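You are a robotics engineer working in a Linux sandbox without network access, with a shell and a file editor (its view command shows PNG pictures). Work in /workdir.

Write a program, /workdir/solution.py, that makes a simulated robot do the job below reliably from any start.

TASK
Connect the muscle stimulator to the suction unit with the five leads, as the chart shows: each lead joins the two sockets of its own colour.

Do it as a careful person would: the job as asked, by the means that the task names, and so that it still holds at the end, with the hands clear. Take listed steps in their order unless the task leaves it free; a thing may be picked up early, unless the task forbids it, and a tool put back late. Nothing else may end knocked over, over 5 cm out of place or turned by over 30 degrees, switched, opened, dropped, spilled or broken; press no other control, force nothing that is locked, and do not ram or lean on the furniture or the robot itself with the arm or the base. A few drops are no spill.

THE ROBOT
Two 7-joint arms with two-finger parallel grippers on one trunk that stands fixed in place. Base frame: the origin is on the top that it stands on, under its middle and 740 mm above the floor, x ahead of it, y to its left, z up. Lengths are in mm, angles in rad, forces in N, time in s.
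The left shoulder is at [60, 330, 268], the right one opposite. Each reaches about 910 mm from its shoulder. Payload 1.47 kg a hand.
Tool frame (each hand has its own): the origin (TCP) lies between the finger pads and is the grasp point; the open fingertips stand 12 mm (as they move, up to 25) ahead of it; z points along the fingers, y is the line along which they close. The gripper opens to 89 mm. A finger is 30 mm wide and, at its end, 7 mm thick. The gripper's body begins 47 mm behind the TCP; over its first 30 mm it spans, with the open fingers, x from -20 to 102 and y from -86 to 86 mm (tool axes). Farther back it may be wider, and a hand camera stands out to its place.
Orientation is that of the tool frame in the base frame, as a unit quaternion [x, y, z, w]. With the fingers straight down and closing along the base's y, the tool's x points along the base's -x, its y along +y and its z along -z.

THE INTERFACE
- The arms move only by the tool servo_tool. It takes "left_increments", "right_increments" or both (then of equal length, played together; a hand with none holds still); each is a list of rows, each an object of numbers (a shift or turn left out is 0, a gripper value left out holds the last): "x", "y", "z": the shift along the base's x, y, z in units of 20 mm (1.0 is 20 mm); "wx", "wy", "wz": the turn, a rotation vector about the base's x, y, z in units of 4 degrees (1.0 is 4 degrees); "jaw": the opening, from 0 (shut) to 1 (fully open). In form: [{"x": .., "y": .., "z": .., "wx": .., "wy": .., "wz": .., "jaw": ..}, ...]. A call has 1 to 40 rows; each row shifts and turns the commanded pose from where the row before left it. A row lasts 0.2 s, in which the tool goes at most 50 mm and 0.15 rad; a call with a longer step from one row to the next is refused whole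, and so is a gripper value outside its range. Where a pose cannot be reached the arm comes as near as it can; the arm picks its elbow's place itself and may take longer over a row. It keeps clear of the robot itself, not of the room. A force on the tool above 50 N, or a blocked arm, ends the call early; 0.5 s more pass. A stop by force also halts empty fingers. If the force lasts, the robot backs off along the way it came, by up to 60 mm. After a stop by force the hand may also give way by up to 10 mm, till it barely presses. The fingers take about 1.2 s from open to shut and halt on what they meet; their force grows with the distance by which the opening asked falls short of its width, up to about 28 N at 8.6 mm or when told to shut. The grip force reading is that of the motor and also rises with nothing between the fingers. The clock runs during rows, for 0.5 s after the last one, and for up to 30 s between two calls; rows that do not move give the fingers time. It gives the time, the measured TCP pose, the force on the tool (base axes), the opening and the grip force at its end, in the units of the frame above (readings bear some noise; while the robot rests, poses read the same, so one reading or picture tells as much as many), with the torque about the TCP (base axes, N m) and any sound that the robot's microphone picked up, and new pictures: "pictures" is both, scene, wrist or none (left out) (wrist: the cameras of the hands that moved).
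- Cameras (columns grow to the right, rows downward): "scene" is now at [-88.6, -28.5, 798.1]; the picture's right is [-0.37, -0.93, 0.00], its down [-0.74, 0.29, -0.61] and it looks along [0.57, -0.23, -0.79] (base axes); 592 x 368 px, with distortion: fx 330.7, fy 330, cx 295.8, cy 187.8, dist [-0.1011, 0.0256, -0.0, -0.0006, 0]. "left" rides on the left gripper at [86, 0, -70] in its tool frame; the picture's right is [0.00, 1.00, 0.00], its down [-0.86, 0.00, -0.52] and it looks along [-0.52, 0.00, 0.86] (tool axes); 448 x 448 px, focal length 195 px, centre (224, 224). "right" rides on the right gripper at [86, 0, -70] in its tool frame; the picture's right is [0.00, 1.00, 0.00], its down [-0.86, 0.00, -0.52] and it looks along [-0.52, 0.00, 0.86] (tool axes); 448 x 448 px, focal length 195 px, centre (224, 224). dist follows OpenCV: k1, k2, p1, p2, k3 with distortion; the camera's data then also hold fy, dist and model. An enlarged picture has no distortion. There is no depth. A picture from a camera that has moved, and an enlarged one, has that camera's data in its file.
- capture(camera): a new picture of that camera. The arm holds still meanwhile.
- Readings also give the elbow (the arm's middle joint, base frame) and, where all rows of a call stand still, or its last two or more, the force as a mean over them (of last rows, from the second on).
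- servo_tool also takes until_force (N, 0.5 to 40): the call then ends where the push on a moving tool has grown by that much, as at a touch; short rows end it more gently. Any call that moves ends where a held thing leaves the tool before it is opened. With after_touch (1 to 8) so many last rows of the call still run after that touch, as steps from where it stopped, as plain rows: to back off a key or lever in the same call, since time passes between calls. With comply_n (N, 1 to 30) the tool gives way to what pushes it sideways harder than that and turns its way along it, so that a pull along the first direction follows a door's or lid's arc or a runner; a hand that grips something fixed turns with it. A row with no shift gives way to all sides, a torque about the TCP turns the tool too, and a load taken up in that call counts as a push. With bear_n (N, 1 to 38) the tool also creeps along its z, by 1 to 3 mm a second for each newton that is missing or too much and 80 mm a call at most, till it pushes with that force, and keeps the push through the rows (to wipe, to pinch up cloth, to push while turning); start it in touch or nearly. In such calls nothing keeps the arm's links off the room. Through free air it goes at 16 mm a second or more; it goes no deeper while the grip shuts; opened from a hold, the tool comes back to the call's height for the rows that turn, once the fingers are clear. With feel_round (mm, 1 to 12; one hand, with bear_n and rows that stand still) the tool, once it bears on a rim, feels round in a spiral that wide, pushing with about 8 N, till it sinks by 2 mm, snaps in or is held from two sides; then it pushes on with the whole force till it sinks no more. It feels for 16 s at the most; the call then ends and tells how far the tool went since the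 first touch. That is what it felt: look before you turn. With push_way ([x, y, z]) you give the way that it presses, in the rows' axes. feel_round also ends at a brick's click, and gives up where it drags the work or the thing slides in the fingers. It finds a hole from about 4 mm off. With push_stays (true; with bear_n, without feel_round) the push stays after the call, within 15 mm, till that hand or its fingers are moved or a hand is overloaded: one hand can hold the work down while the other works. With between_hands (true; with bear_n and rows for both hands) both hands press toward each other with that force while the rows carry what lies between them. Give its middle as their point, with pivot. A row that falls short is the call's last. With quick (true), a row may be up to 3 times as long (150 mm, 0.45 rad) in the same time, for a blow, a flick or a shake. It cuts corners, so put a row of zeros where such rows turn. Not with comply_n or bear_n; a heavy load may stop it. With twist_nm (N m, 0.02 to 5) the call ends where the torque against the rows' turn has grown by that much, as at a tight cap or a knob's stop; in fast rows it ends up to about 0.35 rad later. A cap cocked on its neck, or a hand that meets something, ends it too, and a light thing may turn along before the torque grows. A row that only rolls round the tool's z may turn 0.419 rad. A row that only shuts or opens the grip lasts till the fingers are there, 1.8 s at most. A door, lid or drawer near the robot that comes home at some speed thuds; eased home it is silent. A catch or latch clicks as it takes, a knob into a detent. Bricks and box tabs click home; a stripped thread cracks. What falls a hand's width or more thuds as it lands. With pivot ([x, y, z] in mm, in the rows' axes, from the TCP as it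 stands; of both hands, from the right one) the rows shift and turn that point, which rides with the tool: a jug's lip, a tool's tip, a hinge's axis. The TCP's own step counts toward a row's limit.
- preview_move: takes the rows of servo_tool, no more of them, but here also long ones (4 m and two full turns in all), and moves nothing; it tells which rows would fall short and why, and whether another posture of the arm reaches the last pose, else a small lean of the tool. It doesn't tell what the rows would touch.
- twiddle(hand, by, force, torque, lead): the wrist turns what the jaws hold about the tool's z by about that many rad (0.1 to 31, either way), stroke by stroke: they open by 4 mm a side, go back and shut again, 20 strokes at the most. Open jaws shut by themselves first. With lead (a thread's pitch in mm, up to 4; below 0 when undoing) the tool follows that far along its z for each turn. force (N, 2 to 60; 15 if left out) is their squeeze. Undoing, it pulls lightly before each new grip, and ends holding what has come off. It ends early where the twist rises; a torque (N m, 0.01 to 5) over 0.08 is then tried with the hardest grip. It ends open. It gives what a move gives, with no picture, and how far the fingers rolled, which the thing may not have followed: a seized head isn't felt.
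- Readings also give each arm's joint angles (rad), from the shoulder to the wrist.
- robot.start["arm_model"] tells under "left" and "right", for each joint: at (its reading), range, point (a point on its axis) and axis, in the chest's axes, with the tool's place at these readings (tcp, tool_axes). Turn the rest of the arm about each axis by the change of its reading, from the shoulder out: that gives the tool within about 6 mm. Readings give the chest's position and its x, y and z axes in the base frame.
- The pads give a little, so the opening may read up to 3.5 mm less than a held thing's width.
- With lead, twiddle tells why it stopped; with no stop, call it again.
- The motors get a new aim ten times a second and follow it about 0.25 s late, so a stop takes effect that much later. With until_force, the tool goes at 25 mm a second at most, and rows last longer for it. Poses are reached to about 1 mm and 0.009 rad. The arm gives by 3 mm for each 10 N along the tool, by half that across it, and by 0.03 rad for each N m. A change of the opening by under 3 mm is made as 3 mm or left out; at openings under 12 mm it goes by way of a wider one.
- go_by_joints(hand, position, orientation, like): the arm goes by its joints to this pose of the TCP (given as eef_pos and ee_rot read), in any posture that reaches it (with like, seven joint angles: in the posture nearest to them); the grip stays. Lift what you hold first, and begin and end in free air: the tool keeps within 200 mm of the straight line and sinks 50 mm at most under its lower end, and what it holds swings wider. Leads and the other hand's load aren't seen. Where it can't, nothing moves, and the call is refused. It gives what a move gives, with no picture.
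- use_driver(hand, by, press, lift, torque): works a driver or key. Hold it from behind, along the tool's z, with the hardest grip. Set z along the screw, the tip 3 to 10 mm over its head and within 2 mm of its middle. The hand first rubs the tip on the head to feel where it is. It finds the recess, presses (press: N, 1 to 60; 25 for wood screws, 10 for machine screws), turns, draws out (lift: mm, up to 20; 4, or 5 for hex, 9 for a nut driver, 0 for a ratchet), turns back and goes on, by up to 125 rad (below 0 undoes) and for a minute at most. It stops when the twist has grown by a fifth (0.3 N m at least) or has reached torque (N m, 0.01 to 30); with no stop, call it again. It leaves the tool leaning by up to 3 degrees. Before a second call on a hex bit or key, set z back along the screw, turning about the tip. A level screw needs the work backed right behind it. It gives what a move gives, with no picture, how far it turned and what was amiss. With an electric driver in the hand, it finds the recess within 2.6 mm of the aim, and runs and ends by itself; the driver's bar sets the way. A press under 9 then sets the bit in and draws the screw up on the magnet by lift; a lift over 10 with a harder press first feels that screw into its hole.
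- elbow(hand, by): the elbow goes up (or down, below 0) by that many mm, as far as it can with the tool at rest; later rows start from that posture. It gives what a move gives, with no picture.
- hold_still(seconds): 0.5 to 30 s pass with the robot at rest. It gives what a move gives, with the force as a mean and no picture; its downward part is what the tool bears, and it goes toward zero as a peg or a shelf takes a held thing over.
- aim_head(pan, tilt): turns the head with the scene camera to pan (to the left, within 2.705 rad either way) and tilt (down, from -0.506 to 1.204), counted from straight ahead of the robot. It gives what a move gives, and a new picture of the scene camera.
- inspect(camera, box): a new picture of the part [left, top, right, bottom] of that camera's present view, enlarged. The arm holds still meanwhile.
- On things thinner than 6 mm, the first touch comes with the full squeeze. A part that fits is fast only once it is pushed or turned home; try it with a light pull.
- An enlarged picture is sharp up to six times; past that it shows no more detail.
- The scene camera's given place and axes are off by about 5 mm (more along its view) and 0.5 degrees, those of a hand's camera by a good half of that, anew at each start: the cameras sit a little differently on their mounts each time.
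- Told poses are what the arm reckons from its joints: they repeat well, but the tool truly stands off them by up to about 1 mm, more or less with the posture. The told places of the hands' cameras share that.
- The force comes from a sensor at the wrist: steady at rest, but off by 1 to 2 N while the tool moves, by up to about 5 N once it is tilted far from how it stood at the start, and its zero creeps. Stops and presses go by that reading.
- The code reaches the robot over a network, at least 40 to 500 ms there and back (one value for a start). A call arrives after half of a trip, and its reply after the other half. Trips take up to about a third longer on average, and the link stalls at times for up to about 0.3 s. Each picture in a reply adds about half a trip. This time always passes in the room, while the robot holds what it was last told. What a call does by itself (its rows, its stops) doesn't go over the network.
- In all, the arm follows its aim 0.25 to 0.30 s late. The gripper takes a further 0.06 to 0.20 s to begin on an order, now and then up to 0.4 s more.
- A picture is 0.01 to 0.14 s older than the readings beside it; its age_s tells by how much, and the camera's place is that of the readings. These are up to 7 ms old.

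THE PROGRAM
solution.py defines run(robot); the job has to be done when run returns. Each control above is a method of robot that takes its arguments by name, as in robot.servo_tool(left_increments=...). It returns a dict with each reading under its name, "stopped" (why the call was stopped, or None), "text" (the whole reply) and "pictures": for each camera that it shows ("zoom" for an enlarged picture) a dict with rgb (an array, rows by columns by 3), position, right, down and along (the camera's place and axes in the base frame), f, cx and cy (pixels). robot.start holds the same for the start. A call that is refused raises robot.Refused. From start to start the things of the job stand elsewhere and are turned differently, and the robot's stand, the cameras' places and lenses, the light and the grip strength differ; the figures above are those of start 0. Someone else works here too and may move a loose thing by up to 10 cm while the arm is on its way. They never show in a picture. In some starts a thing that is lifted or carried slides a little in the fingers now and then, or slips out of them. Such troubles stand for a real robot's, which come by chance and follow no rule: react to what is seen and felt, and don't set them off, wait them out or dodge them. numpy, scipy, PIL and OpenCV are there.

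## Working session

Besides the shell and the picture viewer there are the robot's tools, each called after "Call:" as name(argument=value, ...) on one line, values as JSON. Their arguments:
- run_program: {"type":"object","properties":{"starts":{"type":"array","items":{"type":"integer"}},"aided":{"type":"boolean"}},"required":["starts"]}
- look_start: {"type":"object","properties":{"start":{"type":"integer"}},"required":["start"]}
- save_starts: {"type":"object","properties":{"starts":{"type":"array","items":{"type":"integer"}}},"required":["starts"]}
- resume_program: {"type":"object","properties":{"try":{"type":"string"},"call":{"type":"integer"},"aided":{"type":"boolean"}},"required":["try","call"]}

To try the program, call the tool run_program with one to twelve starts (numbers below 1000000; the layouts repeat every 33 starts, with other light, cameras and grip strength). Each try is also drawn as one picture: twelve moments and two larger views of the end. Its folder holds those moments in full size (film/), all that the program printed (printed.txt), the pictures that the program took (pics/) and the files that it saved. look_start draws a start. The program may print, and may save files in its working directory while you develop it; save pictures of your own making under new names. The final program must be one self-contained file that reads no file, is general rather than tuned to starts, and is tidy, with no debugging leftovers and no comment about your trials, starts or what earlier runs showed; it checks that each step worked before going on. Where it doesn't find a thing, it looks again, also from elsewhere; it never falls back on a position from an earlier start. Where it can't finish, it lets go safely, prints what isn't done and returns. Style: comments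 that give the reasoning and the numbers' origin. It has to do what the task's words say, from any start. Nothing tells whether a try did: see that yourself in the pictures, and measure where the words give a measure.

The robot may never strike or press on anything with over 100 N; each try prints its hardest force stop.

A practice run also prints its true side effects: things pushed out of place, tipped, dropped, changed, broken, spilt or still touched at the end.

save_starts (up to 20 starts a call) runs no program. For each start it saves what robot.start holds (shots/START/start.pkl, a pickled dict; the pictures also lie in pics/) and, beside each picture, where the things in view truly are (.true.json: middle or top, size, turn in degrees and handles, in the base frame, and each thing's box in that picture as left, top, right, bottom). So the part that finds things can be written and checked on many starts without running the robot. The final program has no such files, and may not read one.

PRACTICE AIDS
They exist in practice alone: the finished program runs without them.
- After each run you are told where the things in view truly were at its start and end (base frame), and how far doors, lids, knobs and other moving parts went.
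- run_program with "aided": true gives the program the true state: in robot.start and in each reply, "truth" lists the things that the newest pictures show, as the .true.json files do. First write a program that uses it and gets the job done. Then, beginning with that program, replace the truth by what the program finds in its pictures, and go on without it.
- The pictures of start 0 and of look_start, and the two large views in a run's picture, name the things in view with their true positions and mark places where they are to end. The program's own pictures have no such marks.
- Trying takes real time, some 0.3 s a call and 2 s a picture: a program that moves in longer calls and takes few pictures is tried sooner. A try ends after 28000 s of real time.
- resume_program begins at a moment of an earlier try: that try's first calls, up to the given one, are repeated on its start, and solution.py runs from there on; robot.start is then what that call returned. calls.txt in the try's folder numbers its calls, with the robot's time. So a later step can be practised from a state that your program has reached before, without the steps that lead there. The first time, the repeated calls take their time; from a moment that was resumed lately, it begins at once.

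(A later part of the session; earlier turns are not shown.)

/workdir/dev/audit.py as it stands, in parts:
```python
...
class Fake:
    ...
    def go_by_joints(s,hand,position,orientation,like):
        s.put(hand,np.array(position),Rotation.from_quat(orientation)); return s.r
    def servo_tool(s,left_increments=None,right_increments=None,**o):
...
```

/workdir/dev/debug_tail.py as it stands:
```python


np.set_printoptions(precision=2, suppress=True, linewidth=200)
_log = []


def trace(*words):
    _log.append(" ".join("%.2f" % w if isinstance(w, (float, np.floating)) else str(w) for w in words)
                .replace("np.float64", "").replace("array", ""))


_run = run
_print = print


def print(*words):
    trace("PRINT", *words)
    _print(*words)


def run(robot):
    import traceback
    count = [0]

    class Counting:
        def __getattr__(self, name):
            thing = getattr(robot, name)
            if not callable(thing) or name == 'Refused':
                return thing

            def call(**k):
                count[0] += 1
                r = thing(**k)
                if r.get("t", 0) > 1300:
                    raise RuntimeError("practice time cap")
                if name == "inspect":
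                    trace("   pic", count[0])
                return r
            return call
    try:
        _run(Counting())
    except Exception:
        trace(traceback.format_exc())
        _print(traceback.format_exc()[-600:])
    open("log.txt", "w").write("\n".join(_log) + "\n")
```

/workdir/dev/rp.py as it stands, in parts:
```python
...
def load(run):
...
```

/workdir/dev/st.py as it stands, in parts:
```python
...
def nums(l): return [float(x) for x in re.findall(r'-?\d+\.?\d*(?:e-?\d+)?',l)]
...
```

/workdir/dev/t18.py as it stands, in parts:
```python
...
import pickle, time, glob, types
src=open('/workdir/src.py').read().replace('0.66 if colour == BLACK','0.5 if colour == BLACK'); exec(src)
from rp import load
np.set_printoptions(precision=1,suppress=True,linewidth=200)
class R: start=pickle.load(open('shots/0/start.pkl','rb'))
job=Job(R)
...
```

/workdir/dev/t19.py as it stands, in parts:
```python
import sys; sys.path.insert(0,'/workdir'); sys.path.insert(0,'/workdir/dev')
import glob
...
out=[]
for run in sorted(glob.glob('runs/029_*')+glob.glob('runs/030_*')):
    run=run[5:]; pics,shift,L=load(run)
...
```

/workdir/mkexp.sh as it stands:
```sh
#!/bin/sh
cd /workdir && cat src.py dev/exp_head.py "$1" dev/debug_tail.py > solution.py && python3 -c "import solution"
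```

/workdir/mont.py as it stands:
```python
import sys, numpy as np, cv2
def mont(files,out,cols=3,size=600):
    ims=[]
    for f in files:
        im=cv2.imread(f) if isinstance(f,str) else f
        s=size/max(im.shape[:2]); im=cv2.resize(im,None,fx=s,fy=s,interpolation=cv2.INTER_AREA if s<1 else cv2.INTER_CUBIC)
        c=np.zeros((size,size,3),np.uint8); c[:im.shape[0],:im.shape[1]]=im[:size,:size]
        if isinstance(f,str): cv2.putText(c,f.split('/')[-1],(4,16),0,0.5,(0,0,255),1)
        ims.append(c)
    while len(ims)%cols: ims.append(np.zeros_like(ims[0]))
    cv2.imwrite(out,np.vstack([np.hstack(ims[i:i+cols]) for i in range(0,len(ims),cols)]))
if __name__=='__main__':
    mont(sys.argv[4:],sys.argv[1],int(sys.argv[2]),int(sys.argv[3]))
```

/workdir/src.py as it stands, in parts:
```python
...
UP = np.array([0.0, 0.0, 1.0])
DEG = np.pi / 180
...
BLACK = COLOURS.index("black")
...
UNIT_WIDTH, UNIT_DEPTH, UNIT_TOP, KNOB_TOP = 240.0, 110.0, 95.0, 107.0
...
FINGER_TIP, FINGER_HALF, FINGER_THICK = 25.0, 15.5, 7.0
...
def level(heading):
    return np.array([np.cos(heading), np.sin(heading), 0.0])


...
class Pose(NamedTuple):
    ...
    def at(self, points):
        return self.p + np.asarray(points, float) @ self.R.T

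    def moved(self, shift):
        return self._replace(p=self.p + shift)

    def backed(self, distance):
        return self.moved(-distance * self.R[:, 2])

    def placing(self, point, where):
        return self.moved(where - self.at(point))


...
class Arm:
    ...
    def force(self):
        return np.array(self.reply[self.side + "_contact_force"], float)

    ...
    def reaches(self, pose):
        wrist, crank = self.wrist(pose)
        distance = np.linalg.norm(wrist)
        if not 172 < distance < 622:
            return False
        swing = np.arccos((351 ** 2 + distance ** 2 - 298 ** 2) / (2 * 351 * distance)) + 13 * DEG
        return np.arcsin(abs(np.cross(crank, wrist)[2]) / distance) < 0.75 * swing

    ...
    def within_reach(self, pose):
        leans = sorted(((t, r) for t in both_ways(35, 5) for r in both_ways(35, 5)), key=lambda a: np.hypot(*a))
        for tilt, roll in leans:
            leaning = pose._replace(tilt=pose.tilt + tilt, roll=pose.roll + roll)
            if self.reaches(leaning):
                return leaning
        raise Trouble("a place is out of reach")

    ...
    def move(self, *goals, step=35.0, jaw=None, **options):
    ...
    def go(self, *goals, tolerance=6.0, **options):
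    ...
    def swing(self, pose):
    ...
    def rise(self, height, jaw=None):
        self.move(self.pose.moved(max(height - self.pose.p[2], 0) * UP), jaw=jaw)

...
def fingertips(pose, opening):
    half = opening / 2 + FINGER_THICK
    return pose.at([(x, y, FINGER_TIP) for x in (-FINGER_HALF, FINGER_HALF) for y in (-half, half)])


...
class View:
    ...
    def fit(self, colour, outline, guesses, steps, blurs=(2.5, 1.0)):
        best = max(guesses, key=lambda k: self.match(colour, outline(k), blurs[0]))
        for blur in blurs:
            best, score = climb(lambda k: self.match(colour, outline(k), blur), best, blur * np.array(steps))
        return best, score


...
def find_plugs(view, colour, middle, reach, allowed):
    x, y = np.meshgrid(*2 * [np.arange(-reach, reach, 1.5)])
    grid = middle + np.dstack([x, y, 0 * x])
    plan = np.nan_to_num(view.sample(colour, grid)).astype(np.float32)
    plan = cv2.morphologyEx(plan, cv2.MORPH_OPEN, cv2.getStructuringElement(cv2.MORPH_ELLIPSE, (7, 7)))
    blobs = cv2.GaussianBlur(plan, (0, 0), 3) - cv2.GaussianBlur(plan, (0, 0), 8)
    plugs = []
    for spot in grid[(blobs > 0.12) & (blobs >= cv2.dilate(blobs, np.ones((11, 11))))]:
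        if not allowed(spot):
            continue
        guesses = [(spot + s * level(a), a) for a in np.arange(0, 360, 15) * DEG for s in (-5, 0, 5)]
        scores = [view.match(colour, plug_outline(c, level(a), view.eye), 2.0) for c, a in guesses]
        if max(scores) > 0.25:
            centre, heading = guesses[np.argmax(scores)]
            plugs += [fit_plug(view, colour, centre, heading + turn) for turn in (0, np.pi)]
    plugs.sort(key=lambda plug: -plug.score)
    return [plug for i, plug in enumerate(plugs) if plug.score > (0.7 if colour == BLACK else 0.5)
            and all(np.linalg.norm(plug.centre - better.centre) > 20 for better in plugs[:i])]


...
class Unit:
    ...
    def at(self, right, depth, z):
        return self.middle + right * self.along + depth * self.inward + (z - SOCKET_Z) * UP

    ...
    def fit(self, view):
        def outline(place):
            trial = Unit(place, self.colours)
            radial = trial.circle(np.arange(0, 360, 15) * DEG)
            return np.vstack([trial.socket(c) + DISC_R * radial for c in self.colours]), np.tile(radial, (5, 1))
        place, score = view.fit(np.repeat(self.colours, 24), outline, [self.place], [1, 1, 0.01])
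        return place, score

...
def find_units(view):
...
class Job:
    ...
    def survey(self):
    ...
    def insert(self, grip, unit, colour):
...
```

View /workdir/v/a.png

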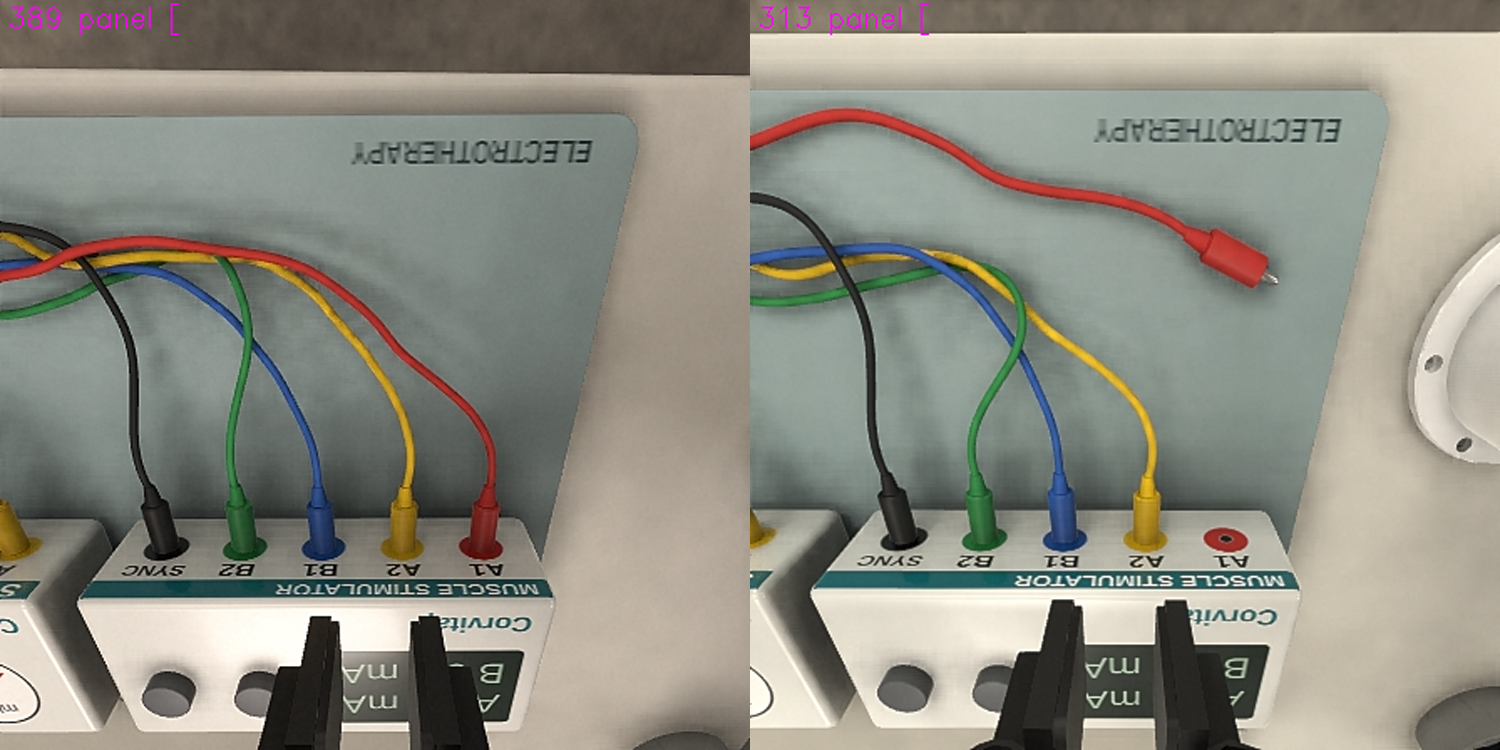

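```bash
cd /workdir && cat > dev/e24.py <<'E'


def run(robot):
    job = Job(robot)
    job.left.rise(400)
    job.left.swing(Pose(np.array([400.0, 300, 400]), 45 * DEG))
    job.units = job.survey()
    job.right.go(job.right.within_reach(Pose(job.units[1].at(-60, -200, 250), job.units[0].heading)))
    rng = np.random.default_rng(1)
    for unit in job.units:
        for n in range(60):
            jaw = 0 if n % 20 < 10 else 13
            pose = None
            off = rng.choice([-88, -44, 0]) if n % 5 == 0 else off
            for short in range(0, 90, 10):
                for tilt in range(0, 25, 2):
                    p = Pose(np.zeros(3), unit.place[2], tilt * DEG, -20 * DEG).placing((0, 0, FINGER_TIP), unit.at(off - short, 90, UNIT_TOP))
                    p = p.moved((UNIT_TOP - fingertips(p, jaw)[:, 2].min()) * UP)
                    if pose is None and job.left.reaches(p):
                        pose = p
            job.left.go(*([pose.backed(220)] if n == 0 else [job.left.pose.backed(40), pose.backed(40)] if n % 5 == 0 else []), pose.backed(rng.uniform(8, 12)), jaw=jaw)
            job.left.move(pose.backed(-8), step=2.5, until_force=5)
            trace("T", jaw, int("passed" in (job.left.reply["stopped"] or "")), job.left.pose.p[2] - pose.p[2], job.left.force[2], job.left.reply["left_joint angles"][5])
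        job.left.move(job.left.pose.backed(220))
E
./mkexp.sh dev/e24.py
```

```text
(no output)
```

Call:
run_program(starts=[411,202,204,209], aided=true)

```text
start 411: the program ran to its end; ended at 428 s after 262 calls; force stops 5, the hardest at 50 N; side effects: none; picture: runs/031_start411/film.png
truly, at the start (base frame, mm): red lead middle [495.0, -332.0, 13.0]; red plug middle [268.0, -361.0, 17.0], turned 98.0 degrees; red plug middle [721.0, -302.0, 17.0], turned 98.0 degrees; yellow lead middle [486.0, -271.0, 13.0]; yellow plug middle [260.0, -300.0, 17.0], turned 98.0 degrees; yellow plug middle [714.0, -241.0, 17.0], turned -84.0 degrees; blue lead middle [499.0, -363.0, 13.0]; blue plug middle [272.0, -392.0, 17.0], turned -87.0 degrees; blue plug middle [725.0, -333.0, 17.0], turned -83.0 degrees; green lead middle [483.0, -239.0, 13.0]; green plug middle [256.0, -269.0, 17.0], turned 98.0 degrees; green plug middle [710.0, -210.0, 17.0], turned -83.0 degrees; black lead middle [490.0, -301.0, 13.0]; black plug middle [264.0, -330.0, 17.0], turned -114.0 degrees; black plug middle [717.0, -272.0, 17.0], turned -84.0 degrees; wiring chart middle [431.0, 75.0, 133.0], turned 15.0 degrees
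truly, at the end (base frame, mm): red lead middle [495.0, -332.0, 13.0]; red plug middle [268.0, -361.0, 17.0], turned 98.0 degrees; red plug middle [721.0, -302.0, 17.0], turned 98.0 degrees; yellow lead middle [486.0, -271.0, 13.0]; yellow plug middle [260.0, -300.0, 17.0], turned 98.0 degrees; yellow plug middle [714.0, -241.0, 17.0], turned -83.0 degrees; blue lead middle [499.0, -363.0, 13.0]; blue plug middle [272.0, -392.0, 17.0], turned -91.0 degrees; blue plug middle [725.0, -333.0, 17.0], turned -83.0 degrees; green lead middle [483.0, -239.0, 13.0]; green plug middle [256.0, -269.0, 17.0], turned 98.0 degrees; green plug middle [710.0, -210.0, 17.0], turned -83.0 degrees; black lead middle [490.0, -301.0, 13.0]; black plug middle [264.0, -330.0, 17.0], turned 108.0 degrees; black plug middle [717.0, -272.0, 17.0], turned -84.0 degrees; electrotherapy board middle [483.0, -242.0, 5.0], turned 7.0 degrees

start 202: the program ran to its end; ended at 419 s after 262 calls; force stops 1, the hardest at 50 N; side effects: none; picture: runs/031_start202/film.png
truly, at the start (base frame, mm): red lead middle [479.0, -250.0, 13.0]; red plug middle [256.0, -301.0, 17.0], turned 103.0 degrees; red plug middle [702.0, -200.0, 17.0], turned 103.0 degrees; yellow lead middle [465.0, -190.0, 13.0]; yellow plug middle [242.0, -240.0, 17.0], turned 103.0 degrees; yellow plug middle [689.0, -140.0, 17.0], turned -78.0 degrees; blue lead middle [486.0, -281.0, 13.0]; blue plug middle [263.0, -331.0, 17.0], turned -82.0 degrees; blue plug middle [709.0, -230.0, 17.0], turned -78.0 degrees; green lead middle [459.0, -159.0, 13.0]; green plug middle [235.0, -210.0, 17.0], turned 103.0 degrees; green plug middle [682.0, -110.0, 17.0], turned -78.0 degrees; black lead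 middle [472.0, -220.0, 13.0]; black plug middle [249.0, -270.0, 17.0], turned -109.0 degrees; black plug middle [695.0, -170.0, 17.0], turned -79.0 degrees; wiring chart middle [401.0, 113.0, 133.0], turned 15.0 degrees
truly, at the end (base frame, mm): red lead middle [479.0, -250.0, 13.0]; red plug middle [256.0, -301.0, 17.0], turned 103.0 degrees; red plug middle [702.0, -200.0, 17.0], turned 103.0 degrees; yellow lead middle [465.0, -190.0, 13.0]; yellow plug middle [242.0, -240.0, 17.0], turned 103.0 degrees; yellow plug middle [689.0, -140.0, 17.0], turned -78.0 degrees; blue lead middle [486.0, -281.0, 13.0]; blue plug middle [263.0, -331.0, 17.0], turned -86.0 degrees; blue plug middle [709.0, -230.0, 17.0], turned -78.0 degrees; green lead middle [459.0, -159.0, 13.0]; green plug middle [235.0, -210.0, 17.0], turned 103.0 degrees; green plug middle [682.0, -110.0, 17.0], turned -78.0 degrees; black lead middle [472.0, -220.0, 13.0]; black plug middle [249.0, -270.0, 17.0], turned 159.0 degrees; black plug middle [695.0, -170.0, 17.0], turned -79.0 degrees; wiring chart middle [401.0, 113.0, 133.0], turned 15.0 degrees

start 204: the program ran to its end; ended at 479 s after 262 calls; force stops 4, the hardest at 50 N; side effects: none; picture: runs/031_start204/film.png
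truly, at the start (base frame, mm): red lead middle [550.0, -359.0, 13.0]; red plug middle [328.0, -415.0, 17.0], turned 105.0 degrees; red plug middle [772.0, -302.0, 17.0], turned 105.0 degrees; yellow lead middle [534.0, -299.0, 13.0]; yellow plug middle [313.0, -355.0, 17.0], turned 105.0 degrees; yellow plug middle [756.0, -242.0, 17.0], turned -77.0 degrees; blue lead middle [558.0, -389.0, 13.0]; blue plug middle [336.0, -445.0, 17.0], turned 106.0 degrees; blue plug middle [779.0, -332.0, 17.0], turned -77.0 degrees; green lead middle [527.0, -268.0, 13.0]; green plug middle [305.0, -325.0, 17.0], turned 105.0 degrees; black lead middle [542.0, -328.0, 13.0]; black plug middle [320.0, -385.0, 17.0], turned 108.0 degrees; black plug middle [764.0, -272.0, 17.0], turned -77.0 degrees; wiring chart middle [406.0, 16.0, 133.0], turned 8.0 degrees; muscle stimulator middle [379.0, -215.0, 59.0], turned 14.0 degrees
truly, at the end (base frame, mm): red lead middle [550.0, -359.0, 13.0]; red plug middle [328.0, -415.0, 17.0], turned 105.0 degrees; red plug middle [772.0, -302.0, 17.0], turned 106.0 degrees; yellow lead middle [534.0, -299.0, 13.0]; yellow plug middle [313.0, -355.0, 17.0], turned 105.0 degrees; yellow plug middle [756.0, -242.0, 17.0], turned -77.0 degrees; blue lead middle [558.0, -389.0, 13.0]; blue plug middle [336.0, -445.0, 17.0], turned 106.0 degrees; blue plug middle [779.0, -332.0, 17.0], turned -77.0 degrees; green lead middle [527.0, -268.0, 13.0]; green plug middle [305.0, -325.0, 17.0], turned 105.0 degrees; green plug middle [749.0, -212.0, 17.0], turned -76.0 degrees; black lead middle [542.0, -328.0, 13.0]; black plug middle [320.0, -385.0, 17.0], turned 107.0 degrees; black plug middle [764.0, -272.0, 17.0], turned -76.0 degrees; suction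 unit middle [631.0, -151.0, 59.0], turned 14.0 degrees

start 209: the program ran to its end; ended at 468 s after 262 calls; force stops 2, the hardest at 50 N; side effects: none; picture: runs/031_start209/film.png
truly, at the start (base frame, mm): red lead middle [522.0, -317.0, 13.0]; red plug middle [298.0, -363.0, 17.0], turned 102.0 degrees; red plug middle [746.0, -271.0, 17.0], turned 102.0 degrees; yellow lead middle [509.0, -257.0, 13.0]; yellow plug middle [286.0, -303.0, 17.0], turned 102.0 degrees; yellow plug middle [734.0, -210.0, 17.0], turned -79.0 degrees; blue lead middle [529.0, -348.0, 13.0]; blue plug middle [304.0, -394.0, 17.0], turned -83.0 degrees; blue plug middle [752.0, -301.0, 17.0], turned -79.0 degrees; green lead middle [503.0, -226.0, 13.0]; green plug middle [279.0, -272.0, 17.0], turned 102.0 degrees; green plug middle [727.0, -180.0, 17.0], turned -79.0 degrees; black lead middle [515.0, -286.0, 13.0]; black plug middle [292.0, -333.0, 17.0], turned -110.0 degrees; black plug middle [740.0, -241.0, 17.0], turned -80.0 degrees
truly, at the end (base frame, mm): red lead middle [522.0, -317.0, 13.0]; red plug middle [298.0, -363.0, 17.0], turned 102.0 degrees; red plug middle [746.0, -271.0, 17.0], turned 102.0 degrees; yellow lead middle [509.0, -257.0, 13.0]; yellow plug middle [286.0, -303.0, 17.0], turned 102.0 degrees; yellow plug middle [734.0, -210.0, 17.0], turned -79.0 degrees; blue lead middle [529.0, -348.0, 13.0]; blue plug middle [304.0, -394.0, 17.0], turned -81.0 degrees; blue plug middle [752.0, -301.0, 17.0], turned -79.0 degrees; green lead middle [503.0, -226.0, 13.0]; green plug middle [279.0, -272.0, 17.0], turned 102.0 degrees; green plug middle [727.0, -180.0, 17.0], turned -79.0 degrees; black lead middle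 [515.0, -286.0, 13.0]; black plug middle [292.0, -333.0, 17.0], turned -84.0 degrees; black plug middle [740.0, -241.0, 17.0], turned -80.0 degrees; suction unit middle [613.0, -114.0, 59.0], turned 12.0 degrees
```

```bash
cd /workdir && grep -h "^T " runs/031_*/log.txt | awk '{print $2,$3}' | sort | uniq -c; grep -n "^T [0-9]* 1 " runs/031_*/log.txt; grep -h "^T [0-9]* 0" runs/031_*/log.txt | awk '{n[$2]++; s[$2]+=$4; f[$2]+=$5} END{for(k in n) print k, s[k]/n[k], f[k]/n[k]}'
```

```text
    232 0 0
      8 0 1
    236 13 0
      4 13 1
runs/031_start202/log.txt:33:T 0 1 -1.29 0.40 0.29
runs/031_start204/log.txt:25:T 0 1 0.51 0.30 0.39
runs/031_start204/log.txt:55:T 0 1 -0.09 0.30 0.40
runs/031_start204/log.txt:59:T 0 1 -0.39 0.90 0.39
runs/031_start204/log.txt:181:T 0 1 -0.29 4.40 0.62
runs/031_start209/log.txt:57:T 0 1 0.81 4.40 0.35
runs/031_start209/log.txt:159:T 13 1 -0.01 0.60 0.64
runs/031_start411/log.txt:27:T 0 1 -0.19 1.10 0.36
runs/031_start411/log.txt:77:T 13 1 0.29 0.10 0.36
runs/031_start411/log.txt:83:T 13 1 0.29 0.30 0.36
runs/031_start411/log.txt:127:T 13 1 0.29 0.10 0.33
runs/031_start411/log.txt:225:T 0 1 -0.39 0.80 0.58
0 -1.165 0.577586
13 -0.127373 0.539831
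```

```bash
cd /workdir && grep -h "^calibrate" runs/0{27,29,30}_*/log.txt | awk '{print $NF}' | sort -n | head -5 | tr '\n' ' '; cat > dev/t20.py <<'E'
import sys; sys.path.insert(0,'/workdir'); sys.path.insert(0,'/workdir/dev')
import glob, pickle
src=open('/workdir/src.py').read().replace('0.7 if colour == BLACK','0.5 if colour == BLACK'); exec(src)
from rp import load
from st import nums
np.set_printoptions(precision=2,suppress=True,linewidth=200)
rng=np.random.default_rng(0); bad=[]
class R: start=pickle.load(open('shots/0/start.pkl','rb'))
job=Job(R)
for run in sorted(glob.glob('runs/029_*')+glob.glob('runs/030_*')):
    run=run[5:]; pics,shift,L=load(run)
    us=[find_units(View(p,shift))[0] for p in pics if p['label'].startswith('unit')]
    P=[p for p in pics if p['label'].startswith('panel')]
    for p in P[::5]:
        v=View(p,shift); u=min(us,key=lambda u:np.linalg.norm(u.middle-v.eye)); pl,sc=u.fit(v)
        for _ in range(6):
            w=Unit(pl+np.r_[rng.uniform(8,60)*level(rng.uniform(0,7))[:2],rng.normal()*0.1],u.colours); q,s=w.fit(v)
            if np.linalg.norm((q-pl)*[1,1,100])>2: bad.append(s)
    sc={}; name=None
    for l in L:
        if l.startswith('=='): name=l.split()[3]
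        if l.startswith('plug'):
            k=nums(l); sc.setdefault(name,[]).append(min(k[3],k[7]) if len(k)>7 else k[3])
    print(run[-3:],'panel %.2f'%min(nums(p['label'])[-1] for p in P),' '.join('%s %.2f'%(k,min(v)) for k,v in sc.items()),'bright %.0f'%np.percentile(P[0]['rgb'].max(2),80))
print(len(bad),np.percentile(bad,[50,90,99,100]))
E
python3 dev/t20.py
```

```text
0.91 0.91 0.93 0.93 0.93 332 panel 0.63 blue 0.94 red 0.92 black 0.98 yellow 0.82 green 0.80 bright 231
333 panel 0.55 blue 0.93 red 0.88 black 0.91 yellow 0.78 green 0.73 bright 175
335 panel 0.57 blue 0.94 red 0.88 black 0.91 yellow 0.81 green 0.65 bright 181
337 panel 0.61 blue 0.94 red 0.91 black 0.96 yellow 0.80 green 0.81 bright 193
340 panel 0.60 blue 0.91 red 0.91 black 0.94 yellow 0.76 green 0.79 bright 139
343 panel 0.56 blue 0.93 red 0.91 black 0.89 yellow 0.77 green 0.76 bright 164
344 panel 0.51 blue 0.91 red 0.86 black 0.90 yellow 0.72 green 0.73 bright 189
351 panel 0.65 blue 0.95 red 0.91 black 0.98 yellow 0.82 green 0.77 bright 155
355 panel 0.58 blue 0.91 red 0.90 black 0.92 yellow 0.74 green 0.76 bright 166
358 panel 0.65 blue 0.94 red 0.89 black 1.00 yellow 0.85 green 0.80 bright 137
359 panel 0.58 blue 0.94 red 0.91 black 0.93 yellow 0.80 green 0.67 bright 154
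362 panel 0.62 blue 0.93 red 0.92 black 0.93 yellow 0.75 green 0.77 bright 189
396 panel 0.65 blue 0.94 red 0.90 black 0.98 yellow 0.78 green 0.80 bright 203
397 panel 0.62 blue 0.95 red 0.86 black 0.91 yellow 0.76 green 0.54 bright 182
400 panel 0.63 blue 0.92 red 0.92 black 0.93 yellow 0.67 green 0.81 bright 253
402 panel 0.63 blue 0.92 red 0.92 black 0.92 yellow 0.73 green 0.76 bright 157
404 panel 0.65 blue 0.87 red 0.92 black 0.98 yellow 0.79 green 0.84 bright 157
407 panel 0.63 blue 0.94 red 0.90 black 0.95 yellow 0.78 green 0.80 bright 174
411 panel 0.63 blue 0.95 red 0.92 black 0.97 yellow 0.79 green 0.72 bright 177
415 panel 0.66 blue 0.94 red 0.92 black 0.94 yellow 0.74 green 0.83 bright 171
419 panel 0.60 blue 0.94 red 0.85 black 0.91 yellow 0.78 green 0.76 bright 170
423 panel 0.63 blue 0.89 red 0.89 black 0.95 yellow 0.73 green 0.75 bright 156
425 panel 0.58 blue 0.93 red 0.90 black 0.93 yellow 0.80 green 0.60 bright 187
426 panel 0.64 blue 0.90 red 0.92 black 0.93 yellow 0.77 green 0.84 bright 204
422 [0.03 0.13 0.2  0.24]
```

Create /workdir/src.py:
```python
"""Connects the muscle stimulator to the suction unit: each of the five leads joins the two sockets of its colour.

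The right hand finds the socket panels and the plugs with its camera, by fitting their outlines to the colour edges
in its pictures. It pinches a plug from above, lines it up with its socket in one close picture that shows both, and
pushes it in until it snaps. A unit slides more easily than a plug goes in, so the left hand holds it down meanwhile.
A plug counts as home when it was heard to snap and is then seen in its socket.

Lengths are in mm, angles in rad and forces in N, in the base frame unless said otherwise.
"""
from typing import NamedTuple

import cv2
import numpy as np
from scipy.ndimage import map_coordinates
from scipy.optimize import minimize
from scipy.spatial.transform import Rotation

UP = np.array([0.0, 0.0, 1.0])
DEG = np.pi / 180
COLOURS = ("red", "yellow", "green", "blue", "black")
BLACK = COLOURS.index("black")

# Sizes of the equipment, measured in pictures. The leads lie on a board, in front of the two units.
BOARD_Z = 10.0
UNIT_WIDTH, UNIT_DEPTH, UNIT_TOP = 240.0, 110.0, 95.0
KNOBS_FROM, KNOBS_TO, KNOB_TOP = 44.0, 76.0, 107.0  # the strip of a unit's top that has knobs, from its front
SOCKET_Z, SOCKET_PITCH = 50.0, 44.1
DISC_R, RING_R = 12.0, 3.9  # a socket's coloured disc, and the metal ring round its hole
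BODY_R, BODY_HALF, PIN, BOOT = 7.0, 14.0, 9.0, 10.0  # a plug: its body, the pin ahead, the cable's boot behind
CABLE_R = 2.0

# The arms, from robot.start["arm_model"]: the forearm ends in a crank that meets the tool's axis behind the TCP.
UPPER_ARM, FOREARM, CRANK, HAND = 298.0, 351.0, 76.0, 247.0

# The grippers, from the robot's description. Nearly shut fingers stand at their longest.
FINGERS_DOWN = np.diag([-1.0, 1.0, -1.0])
FINGER_TIP, FINGER_HALF, FINGER_THICK = 25.0, 15.5, 7.0
JAW_FULL = 89.0
JAW_PLUG = 18.5  # 2 mm to spare on each side, and the fingers still fit between plugs that lie side by side
JAW_CABLE = 12.5  # the narrowest opening that the jaws reach without first going wider

CARRY_Z = 70.0  # a carried plug passes over the leads that are already plugged in
HOLD_FORCE = 32.0  # adds enough friction to keep a unit in place against the push of a plug
PUSH_LIMIT = 36.0  # push fits take up to about 35 N
FIRM_PUSH = 16.0  # a plug that doesn't snap and never resists this much is not in the hole


class Trouble(Exception):
    """A step did not work out."""


def normed(vector):
    return np.asarray(vector, float) / np.linalg.norm(vector)


def level(heading):
    return np.array([np.cos(heading), np.sin(heading), 0.0])


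def wrap(heading):
    """Headings run from -40 to 320 degrees, so that no turn between two of them crosses the right wrist's stop."""
    return (heading + 40 * DEG) % (2 * np.pi) - 40 * DEG


def both_ways(limit, step):
    """The angles up to so many degrees either way, the smallest first."""
    return [0.0] + [sign * angle * DEG for angle in range(step, limit + 1, step) for sign in (1, -1)]


def climb(score, start, steps):
    """The local maximum of score near start, and its value. steps gives the scale of each parameter."""
    start, steps = np.asarray(start, float), np.asarray(steps, float)
    simplex = np.vstack([np.zeros(len(start)), np.eye(len(start))])
    best = minimize(lambda k: -score(start + k * steps), simplex[0], method="Nelder-Mead",
                    options=dict(initial_simplex=simplex, xatol=0.02, fatol=1e-4))
    return start + best.x * steps, -best.fun


# ---------------------------------------------------------------------------------------------------------- the arms

class Pose(NamedTuple):
    """A pose of the tool, counted from fingers straight down.

    heading is the way that a held plug points; the camera trails behind it. tilt leans the hand back from that
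    direction and roll leans it sideways, round it. Plugs are round, so roll is free to be used for reach and room.
    """
    p: np.ndarray
    heading: float
    tilt: float = 0.0
    roll: float = 0.0

    @property
    def R(self):
        return Rotation.from_euler("ZXY", [self.heading, self.roll, -self.tilt]).as_matrix() @ FINGERS_DOWN

    def at(self, points):
        """Where points of the tool frame lie."""
        return self.p + np.asarray(points, float) @ self.R.T

    def moved(self, shift):
        return self._replace(p=self.p + shift)

    def backed(self, distance):
        return self.moved(-distance * self.R[:, 2])

    def placing(self, point, where):
        """This pose, shifted so that a point of the tool frame comes to lie at where."""
        return self.moved(where - self.at(point))


def between(start, goal):
    """The shift and the rotation vector that lead from one pose to another, as one 6-vector."""
    return np.r_[goal.p - start.p, Rotation.from_matrix(goal.R @ start.R.T).as_rotvec()]


def row(twist):
    """Such a 6-vector as a row of servo_tool, whose units are 20 mm and 4 degrees."""
    return dict(zip(("x", "y", "z", "wx", "wy", "wz"), (twist / np.repeat([20, 4 * DEG], 3)).tolist()))


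class Arm:
    """One arm, with its latest readings. posture is the set of joint angles that it should keep near."""

    def __init__(self, robot, side, shoulder, posture):
        self.robot, self.side, self.reply = robot, side, robot.start
        self.shoulder, self.posture = np.array(shoulder, float), posture
        self.snapped = False  # whether a snap was heard since this was last cleared

    @property
    def pose(self):
        R = Rotation.from_quat(self.reply[self.side + "_ee_rot"]).as_matrix()
        heading, roll, pitch = Rotation.from_matrix(R @ FINGERS_DOWN).as_euler("ZXY")
        return Pose(np.array(self.reply[self.side + "_eef_pos"], float), wrap(heading), -pitch, roll)

    @property
    def force(self):
        return np.array(self.reply[self.side + "_contact_force"], float)

    @property
    def width(self):
        return self.reply[self.side + "_width"]

    def wrist(self, pose):
        """The way from the shoulder to the forearm's end, and the crank's direction, both in tool axes.

        The crank swings round the tool's axis to point away from the shoulder, as far as the last joint lets it.
        """
        out = (pose.p - self.shoulder) @ pose.R - [0, 0, HAND]
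        crank = -level(max(wrap(np.arctan2(-out[1], -out[0])), 9 * DEG))
        return out - CRANK * crank, crank

    def reaches(self, pose):
        wrist, crank = self.wrist(pose)
        span = np.linalg.norm(wrist)
        if not 172 < span < 622:  # the elbow is neither folded up nor stretched out
            return False
        # A crank that points aside is made up for by swinging the elbow out. That leans the forearm's roll axis by
        # no more than the arm triangle's angle at the wrist and that axis' own 13 degrees; a quarter is kept spare.
        lean = np.arccos((FOREARM ** 2 + span ** 2 - UPPER_ARM ** 2) / (2 * FOREARM * span)) + 13 * DEG
        return np.arcsin(abs(np.cross(crank, wrist)[2]) / span) < 0.75 * lean

    def within_reach(self, pose):
        """The pose, leaning as little as it takes to reach it."""
        leans = sorted(((t, r) for t in both_ways(35, 5) for r in both_ways(35, 5)), key=lambda a: np.hypot(*a))
        for tilt, roll in leans:
            leaning = pose._replace(tilt=pose.tilt + tilt, roll=pose.roll + roll)
            if self.reaches(leaning):
                return leaning
        raise Trouble("a place is out of reach")

    def drawn_in(self, pose):
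        """The pose, drawn toward the shoulder if it would bring the arm within 19 mm of its full stretch."""
        wrist = pose.R @ self.wrist(pose)[0]
        return pose.moved(min((UPPER_ARM + FOREARM - 19) / np.linalg.norm(wrist) - 1, 0) * wrist)

    def play(self, rows, **options):
        """Runs the rows, 40 to a call, and tells whether they ran without a stop."""
        for first in range(0, len(rows), 40):
            self.reply = self.robot.servo_tool(**{self.side + "_increments": rows[first:first + 40]}, **options)
            self.snapped |= "snap" in (self.reply.get("heard") or "")
            trace("heard", self.reply["heard"]) if self.reply.get("heard") else None
            if self.reply["stopped"]:
                trace("stopped", self.side, self.reply["stopped"][:300 if "passed" in self.reply["stopped"] else 20], self.force)
                return False
        return True

    def move(self, *goals, step=35.0, jaw=None, **options):
        """Moves straight from goal to goal and tells whether that ran without a stop.

        A row goes step mm and 0.13 rad at most, within the limits of 50 mm and 0.15 rad; a last one lets it settle.
        """
        rows, at = [], self.pose
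        for goal in goals:
            a, b = np.r_[at.p, at[1:]], np.r_[goal.p, wrap(goal.heading), goal[2:]]
            count = int(np.ceil(max(np.linalg.norm(b[:3] - a[:3]) / step, np.abs(b[3:] - a[3:]).sum() / 0.13, 1)))
            for k in np.linspace(a, b, count + 1)[1:]:
                to = self.drawn_in(Pose(k[:3], *k[3:]))
                rows.append(row(between(at, to)))
                at = to
        if jaw is not None:
            rows[0]["jaw"] = jaw / JAW_FULL
        return self.play(rows + [{}], **options)

    def go(self, *goals, tolerance=6.0, **options):
        """Like move, but the arm has to arrive: it corrects its pose while the fingers are over tolerance off."""
        marks = [[0, 0, 20], [20, 0, 0]]
        for _ in range(3):
            if not self.move(*goals, **options):
                raise Trouble(f"the {self.side} arm was stopped on its way")
            goals = goals[-1:]
            off = np.linalg.norm(self.pose.at(marks) - self.drawn_in(goals[0]).at(marks), axis=1).max()
            if off < tolerance:
                return
            trace("off", off, np.array(self.reply[self.side + "_joint angles"])) if off > 3 else None
        if off > 6:
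            raise Trouble(f"the {self.side} arm does not get to its place")

    def swing(self, pose):
        """Goes to a pose in free air by the joints, which also undoes the elbow's drift over many rows.

        Where the joints find no way, it goes straight and asks for the posture once more from there.
        """
        for _ in range(2):
            try:
                self.reply = self.robot.go_by_joints(hand=self.side, position=pose.p.tolist(), like=self.posture,
                                                     orientation=Rotation.from_matrix(pose.R).as_quat().tolist())
                self.play([{}])
                trace("swing", self.side, np.array(self.reply[self.side + "_joint angles"]))
                return
            except self.robot.Refused:
                self.go(pose)
                trace("swing refused", self.side, np.array(self.reply[self.side + "_joint angles"]))

    def rise(self, height, jaw=None):
        self.move(self.pose.moved(max(height - self.pose.p[2], 0) * UP), jaw=jaw)

    def grip(self, opening):
        self.play([{"jaw": opening / JAW_FULL}, {}])


def fingertips(pose, opening):
    """The four outer corners of the two fingertips."""
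    half = opening / 2 + FINGER_THICK
    return pose.at([(x, y, FINGER_TIP) for x in (-FINGER_HALF, FINGER_HALF) for y in (-half, half)])


def gripper_points(opening):
    """Points along the gripper's outer edges in the tool frame, from its description and from pictures of it."""
    h = opening / 2
    lines = []
    for y in (h, h + FINGER_THICK):  # a finger's pad
        lines.append(((-16, y, FINGER_TIP), (16, y, FINGER_TIP)))
        lines += [((x, y, FINGER_TIP), (x, y, -15)) for x in (-16, 16)]
    lines.append(((-8, h + 14, 18), (8, h + 14, 18)))
    for x in (-8, 8):  # the rib on its back, and the links that carry it
        lines += [((x, h + 14, 18), (x, h + 14, -13)), ((x, h + 17, -15), (x, h + 52, -43)),
                  ((x, h + 52, -43), (x, 53, -75))]
    for x in (-21, 33):  # the body
        lines += [((x, 0, -47), (x, 53, -47)), ((x, 53, -47), (x, 45, -130))]
    lines += [((-56, 0, -82), (-56, 18, -82)), ((76, 20, -60), (112, 20, -64))]  # its bulge in front, the camera
    half = np.vstack([np.linspace(a, b, 9) for a, b in lines])
    return np.vstack([half, half * [1, -1, 1]])


# ------------------------------------------------------------------------------------------------------ the pictures

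class View:
    """A picture, as one map for each lead colour. shift corrects the camera's told place, in the camera's axes.

    An outline is a pair of arrays: points on a thing's edge in space, and the outward direction at each.
    """

    def __init__(self, picture, shift):
        self.axes = np.array([picture["right"], picture["down"], picture["along"]])
        self.eye = np.array(picture["position"]) + shift @ self.axes
        self.f = picture["f"]
        self.centre = np.array([picture["cx"], picture["cy"]]) - 0.5
        r, g, b = np.moveaxis(cv2.GaussianBlur(picture["rgb"].astype(np.float32), (0, 0), 0.7), 2, 0)
        value = np.maximum(np.maximum(r, g), b)
        # A hue counts by how far its channels lead the others, as a share of the brightness, so that shade doesn't
        # matter. The divisors are that share on the leads themselves; up to a quarter of it is put down to colour cast.
        lead = np.array([(r - np.maximum(g, b)) / 0.62, (np.minimum(r, g) - b) / 0.56,
                         (g - np.maximum(r, b)) / 0.38, (b - np.maximum(r, g)) / 0.37]) / (value + 20)
        hues = np.clip(2 * lead - 0.5, 0, 1)
        # Black is darkness without hue, on a log scale: its edges then make the same step in any light.
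        dark = np.maximum(2 * np.log(0.75 * np.percentile(value, 80) / (value + 3)), 0)
        self.maps = np.concatenate([hues, [dark * (1 - hues.max(0))]])

    def project(self, points):
        local = (points - self.eye) @ self.axes.T
        return local[..., :2] / np.maximum(local[..., 2:], 1.0) * self.f + self.centre

    def cast(self, pixels, z):
        """The points at height z that show at these pixels."""
        ray = (np.asarray(pixels, float) - self.centre) / self.f @ self.axes[:2] + self.axes[2]
        return self.eye + ray * (z - self.eye[2]) / np.minimum(ray[..., 2:], -1e-3)

    def pixels_per_mm(self, points):
        return self.f / ((points - self.eye) @ self.axes[2])

    def sample(self, colour, points):
        """How strongly a colour (or one for each point) shows at these points; NaN outside the picture."""
        pixels = self.project(points)
        layer = np.broadcast_to(colour, pixels.shape[:-1])
        return map_coordinates(self.maps, [layer, pixels[..., 1], pixels[..., 0]], order=1, cval=np.nan)

    def match(self, colour, outline, blur=1.0):
        """The share of an outline along which the colour ends within about blur mm: 1 is a perfect match."""
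        points, outward = outline
        step = blur * np.array([0.5, 1.0, 2.0])[:, None, None] * outward
        inside, outside = self.sample(colour, np.array([points - step, points + step]))
        return np.nan_to_num(np.clip(inside - outside, -1, 1)).mean()

    def fit(self, colour, outline, guesses, steps, blurs=(2.5, 1.0)):
        """The parameters k with which outline(k) matches best, refined from the best guess, and that match."""
        best = max(guesses, key=lambda k: self.match(colour, outline(k), blurs[0]))
        for blur in blurs:
            best, score = climb(lambda k: self.match(colour, outline(k), blur), best, blur * np.array(steps))
        return best, score


def finger_outline(pose, opening):
    """The edges of the wide open fingertips that the hand's camera sees against the background."""
    edges = [((14.6, 3, 11.1), (14.6, 7, 11.1), (0.7, 0, 0.7)), ((15, 7.7, 8), (15, 7.7, -4), (0, 1, 0)),
             ((11, 0, 11), (-11, 0, 11), (0, -1, 0)), ((-15, 0.4, 7), (-15, 0.4, -8), (0, -1, 0))]
    points = np.vstack([np.linspace(a, b, 8) for a, b, _ in edges]) + [0, opening / 2, 0]
    outward = np.repeat([normal for _, _, normal in edges], 8, axis=0)
    return (pose.at(np.vstack([points, points * [1, -1, 1]])),
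            np.vstack([outward, outward * [1, -1, 1]]) @ pose.R.T)


def plug_outline(centre, axis, eye):
    """A plug's coloured silhouette from eye: the sides of its body and of its tapering boot, and the body's rims."""
    along = (eye - centre) @ axis
    near = normed(eye - centre - along * axis)
    side = np.cross(axis, near)
    body = np.linspace(2 - BODY_HALF, BODY_HALF - 2, 9)[:, None]
    boot = np.linspace(0.35, 0.95, 4)[:, None]
    arc = np.linspace(-1.1, 1.1, 9)[:, None]
    points, outward = [], []
    for sign in (-1, 1):
        rim = near if sign * along < BODY_HALF else -near  # an end that faces the eye is bounded by its far rim
        points += [body * axis + sign * BODY_R * side,
                   -(BODY_HALF + BOOT * boot) * axis + sign * (4.5 - 1.5 * boot) * side,
                   sign * BODY_HALF * axis + BODY_R * (np.cos(arc) * rim + np.sin(arc) * side)]
        outward += [np.tile(sign * side, (len(body) + len(boot), 1)),
                    np.cos(arc) * sign * axis + np.sin(arc) * side]
    return centre + np.vstack(points), np.vstack(outward)


class Plug(NamedTuple):
    """A plug that lies on the board, with its pin toward heading; also a piece of its cable."""
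    centre: np.ndarray
    heading: float
    score: float = 0.0

    def shifted(self, forward):
        return self._replace(centre=self.centre + forward * level(self.heading))

    def clearance(self, points):
        """How near these points come to its boot, body or pin when they are brought down from above."""
        local = (points - self.centre) @ np.array([level(self.heading), level(self.heading + 90 * DEG), UP]).T
        radius = np.interp(local[:, 0], [-26, -24, -15.5, -15, 15, 15.5, 24, 26],
                           [-9, 2.7, 4.5, BODY_R, BODY_R, 2.5, 2.5, -9])
        return (np.hypot(local[:, 1], local[:, 2].clip(0)) - radius).min()


def follow_cable(view, colour, plug):
    """The cable behind a plug in pieces of 8 mm, as far as it shows while it sinks from the boot to the board."""
    def shows(piece):
        side = level(piece.heading + 90 * DEG)
        points = np.array([piece.shifted(-back).centre for back in (4, 8, 12)]) - sunk * UP
        edges = np.vstack([points + CABLE_R * side, points - CABLE_R * side])
        return view.match(colour, (edges, np.repeat([side, -side], 3, axis=0)))

    end, pieces = plug.shifted(-BODY_HALF - BOOT), []
    for sunk in np.linspace(0.6, BODY_R - CABLE_R, 8):
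        end = max((end._replace(heading=end.heading + turn) for turn in both_ways(30, 2)), key=shows)
        if shows(end) < 0.35:
            break
        end = end.shifted(-8)
        pieces.append(end)
    return pieces


def fit_plug(view, colour, centre, heading):
    """The plug near a guess. A cable that goes on behind it adds to its score, which tells its two ends apart."""
    def outline(k):
        return plug_outline(np.r_[k[:2], centre[2]], level(k[2]), view.eye)

    k, score = view.fit(colour, outline, [np.r_[centre[:2], heading]], [1, 1, 0.05])
    plug = Plug(np.r_[k[:2], centre[2]], wrap(k[2]))
    return plug._replace(score=score + 0.04 * len(follow_cable(view, colour, plug)[:3]))


def find_plugs(view, colour, middle, reach, allowed):
    """The plugs of a colour that lie within reach of middle, at spots that allowed accepts; the best first."""
    # In a plan view with 1.5 mm cells, an opening by 10 mm wipes out the cables and leaves the bodies as blobs.
    x, y = np.meshgrid(*2 * [np.arange(-reach, reach, 1.5)])
    grid = np.dstack([middle[0] + x, middle[1] + y, np.full_like(x, BOARD_Z + BODY_R)])
    plan = np.nan_to_num(view.sample(colour, grid)).astype(np.float32)
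    plan = cv2.morphologyEx(plan, cv2.MORPH_OPEN, cv2.getStructuringElement(cv2.MORPH_ELLIPSE, (7, 7)))
    blobs = cv2.GaussianBlur(plan, (0, 0), 3) - cv2.GaussianBlur(plan, (0, 0), 8)
    plugs = []
    for spot in filter(allowed, grid[(blobs > 0.12) & (blobs >= cv2.dilate(blobs, np.ones((11, 11))))]):
        guesses = [(spot + s * level(a), a) for a in np.arange(0, 360, 15) * DEG for s in (-5, 0, 5)]
        scores = [view.match(colour, plug_outline(c, level(a), view.eye), 2.0) for c, a in guesses]
        if max(scores) > 0.25:
            centre, heading = guesses[np.argmax(scores)]
            plugs += [fit_plug(view, colour, centre, heading + turn) for turn in (0, np.pi)]
    plugs.sort(key=lambda plug: -plug.score)
    least = 0.68 if colour == BLACK else 0.5  # half may be hidden, but a shadow can match that much of a black one
    return [plug for i, plug in enumerate(plugs) if plug.score > least
            and all(np.linalg.norm(plug.centre - better.centre) > 20 for better in plugs[:i])]


class Unit:
    """One of the two units. place holds x and y of its middle socket and the direction of its row of sockets;
    colours are those of the sockets, from left to right for someone who faces them."""

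    SEEN = 0.37  # the least match of the discs in a view from nearby; plugs hide a part of their outlines
    GLIMPSED = 0.18  # the same from afar, where they are only a few pixels high

    def __init__(self, place, colours):
        self.place, self.colours = np.array(place, float), list(colours)
        self.occupied, self.snapped = set(), set()  # the sockets that hold a plug, and those where one snapped

    @property
    def middle(self):
        return np.array([self.place[0], self.place[1], SOCKET_Z])

    @property
    def along(self):
        return level(self.place[2])

    @property
    def heading(self):
        """The heading of a plug that goes in."""
        return self.place[2] + 90 * DEG

    @property
    def inward(self):
        return level(self.heading)

    def at(self, right, depth, z):
        """The point so far right of the middle socket, so far behind the front and at that height."""
        return self.middle + right * self.along + depth * self.inward + (z - SOCKET_Z) * UP

    def offset(self, colour):
        return (self.colours.index(colour) - 2) * SOCKET_PITCH

    def socket(self, colour):
        return self.at(self.offset(colour), 0, SOCKET_Z)

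    def circle(self, degrees):
        """Directions within the front, clockwise from straight up."""
        angles = np.array(degrees) * DEG
        return np.outer(np.sin(angles), self.along) + np.outer(np.cos(angles), UP)

    def is_apart_from(self, units):
        return all(np.linalg.norm(self.middle - other.middle) > 100 for other in units)

    def is_home(self, colour):
        return colour in self.snapped & self.occupied

    def fit(self, view):
        """The place near the present one at which the five discs match a view best, and that match."""
        def outline(place):
            trial = Unit(place, self.colours)
            radial = trial.circle(range(0, 360, 15))
            return np.vstack([trial.socket(c) + DISC_R * radial for c in self.colours]), np.tile(radial, (5, 1))

        return view.fit(np.repeat(self.colours, 24), outline, [self.place], [1, 1, 0.01])

    def socket_in(self, view, colour):
        """One socket's place and match in a close view, where its ring and its disc's top show between the fingers."""
        ring, top = self.circle(range(0, 360, 15)), self.circle(range(-36, 37, 6))
        # The colour lies outside the ring, and the thin ring is sampled at half the distance.
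        points, outward = np.vstack([RING_R * ring, DISC_R * top]), np.vstack([-0.5 * ring, top])

        def centre(k):
            return self.at(self.offset(colour) + k[0], k[1], SOCKET_Z)

        guesses = np.mgrid[-6:6:0.5, -6:6:0.5].reshape(2, -1).T
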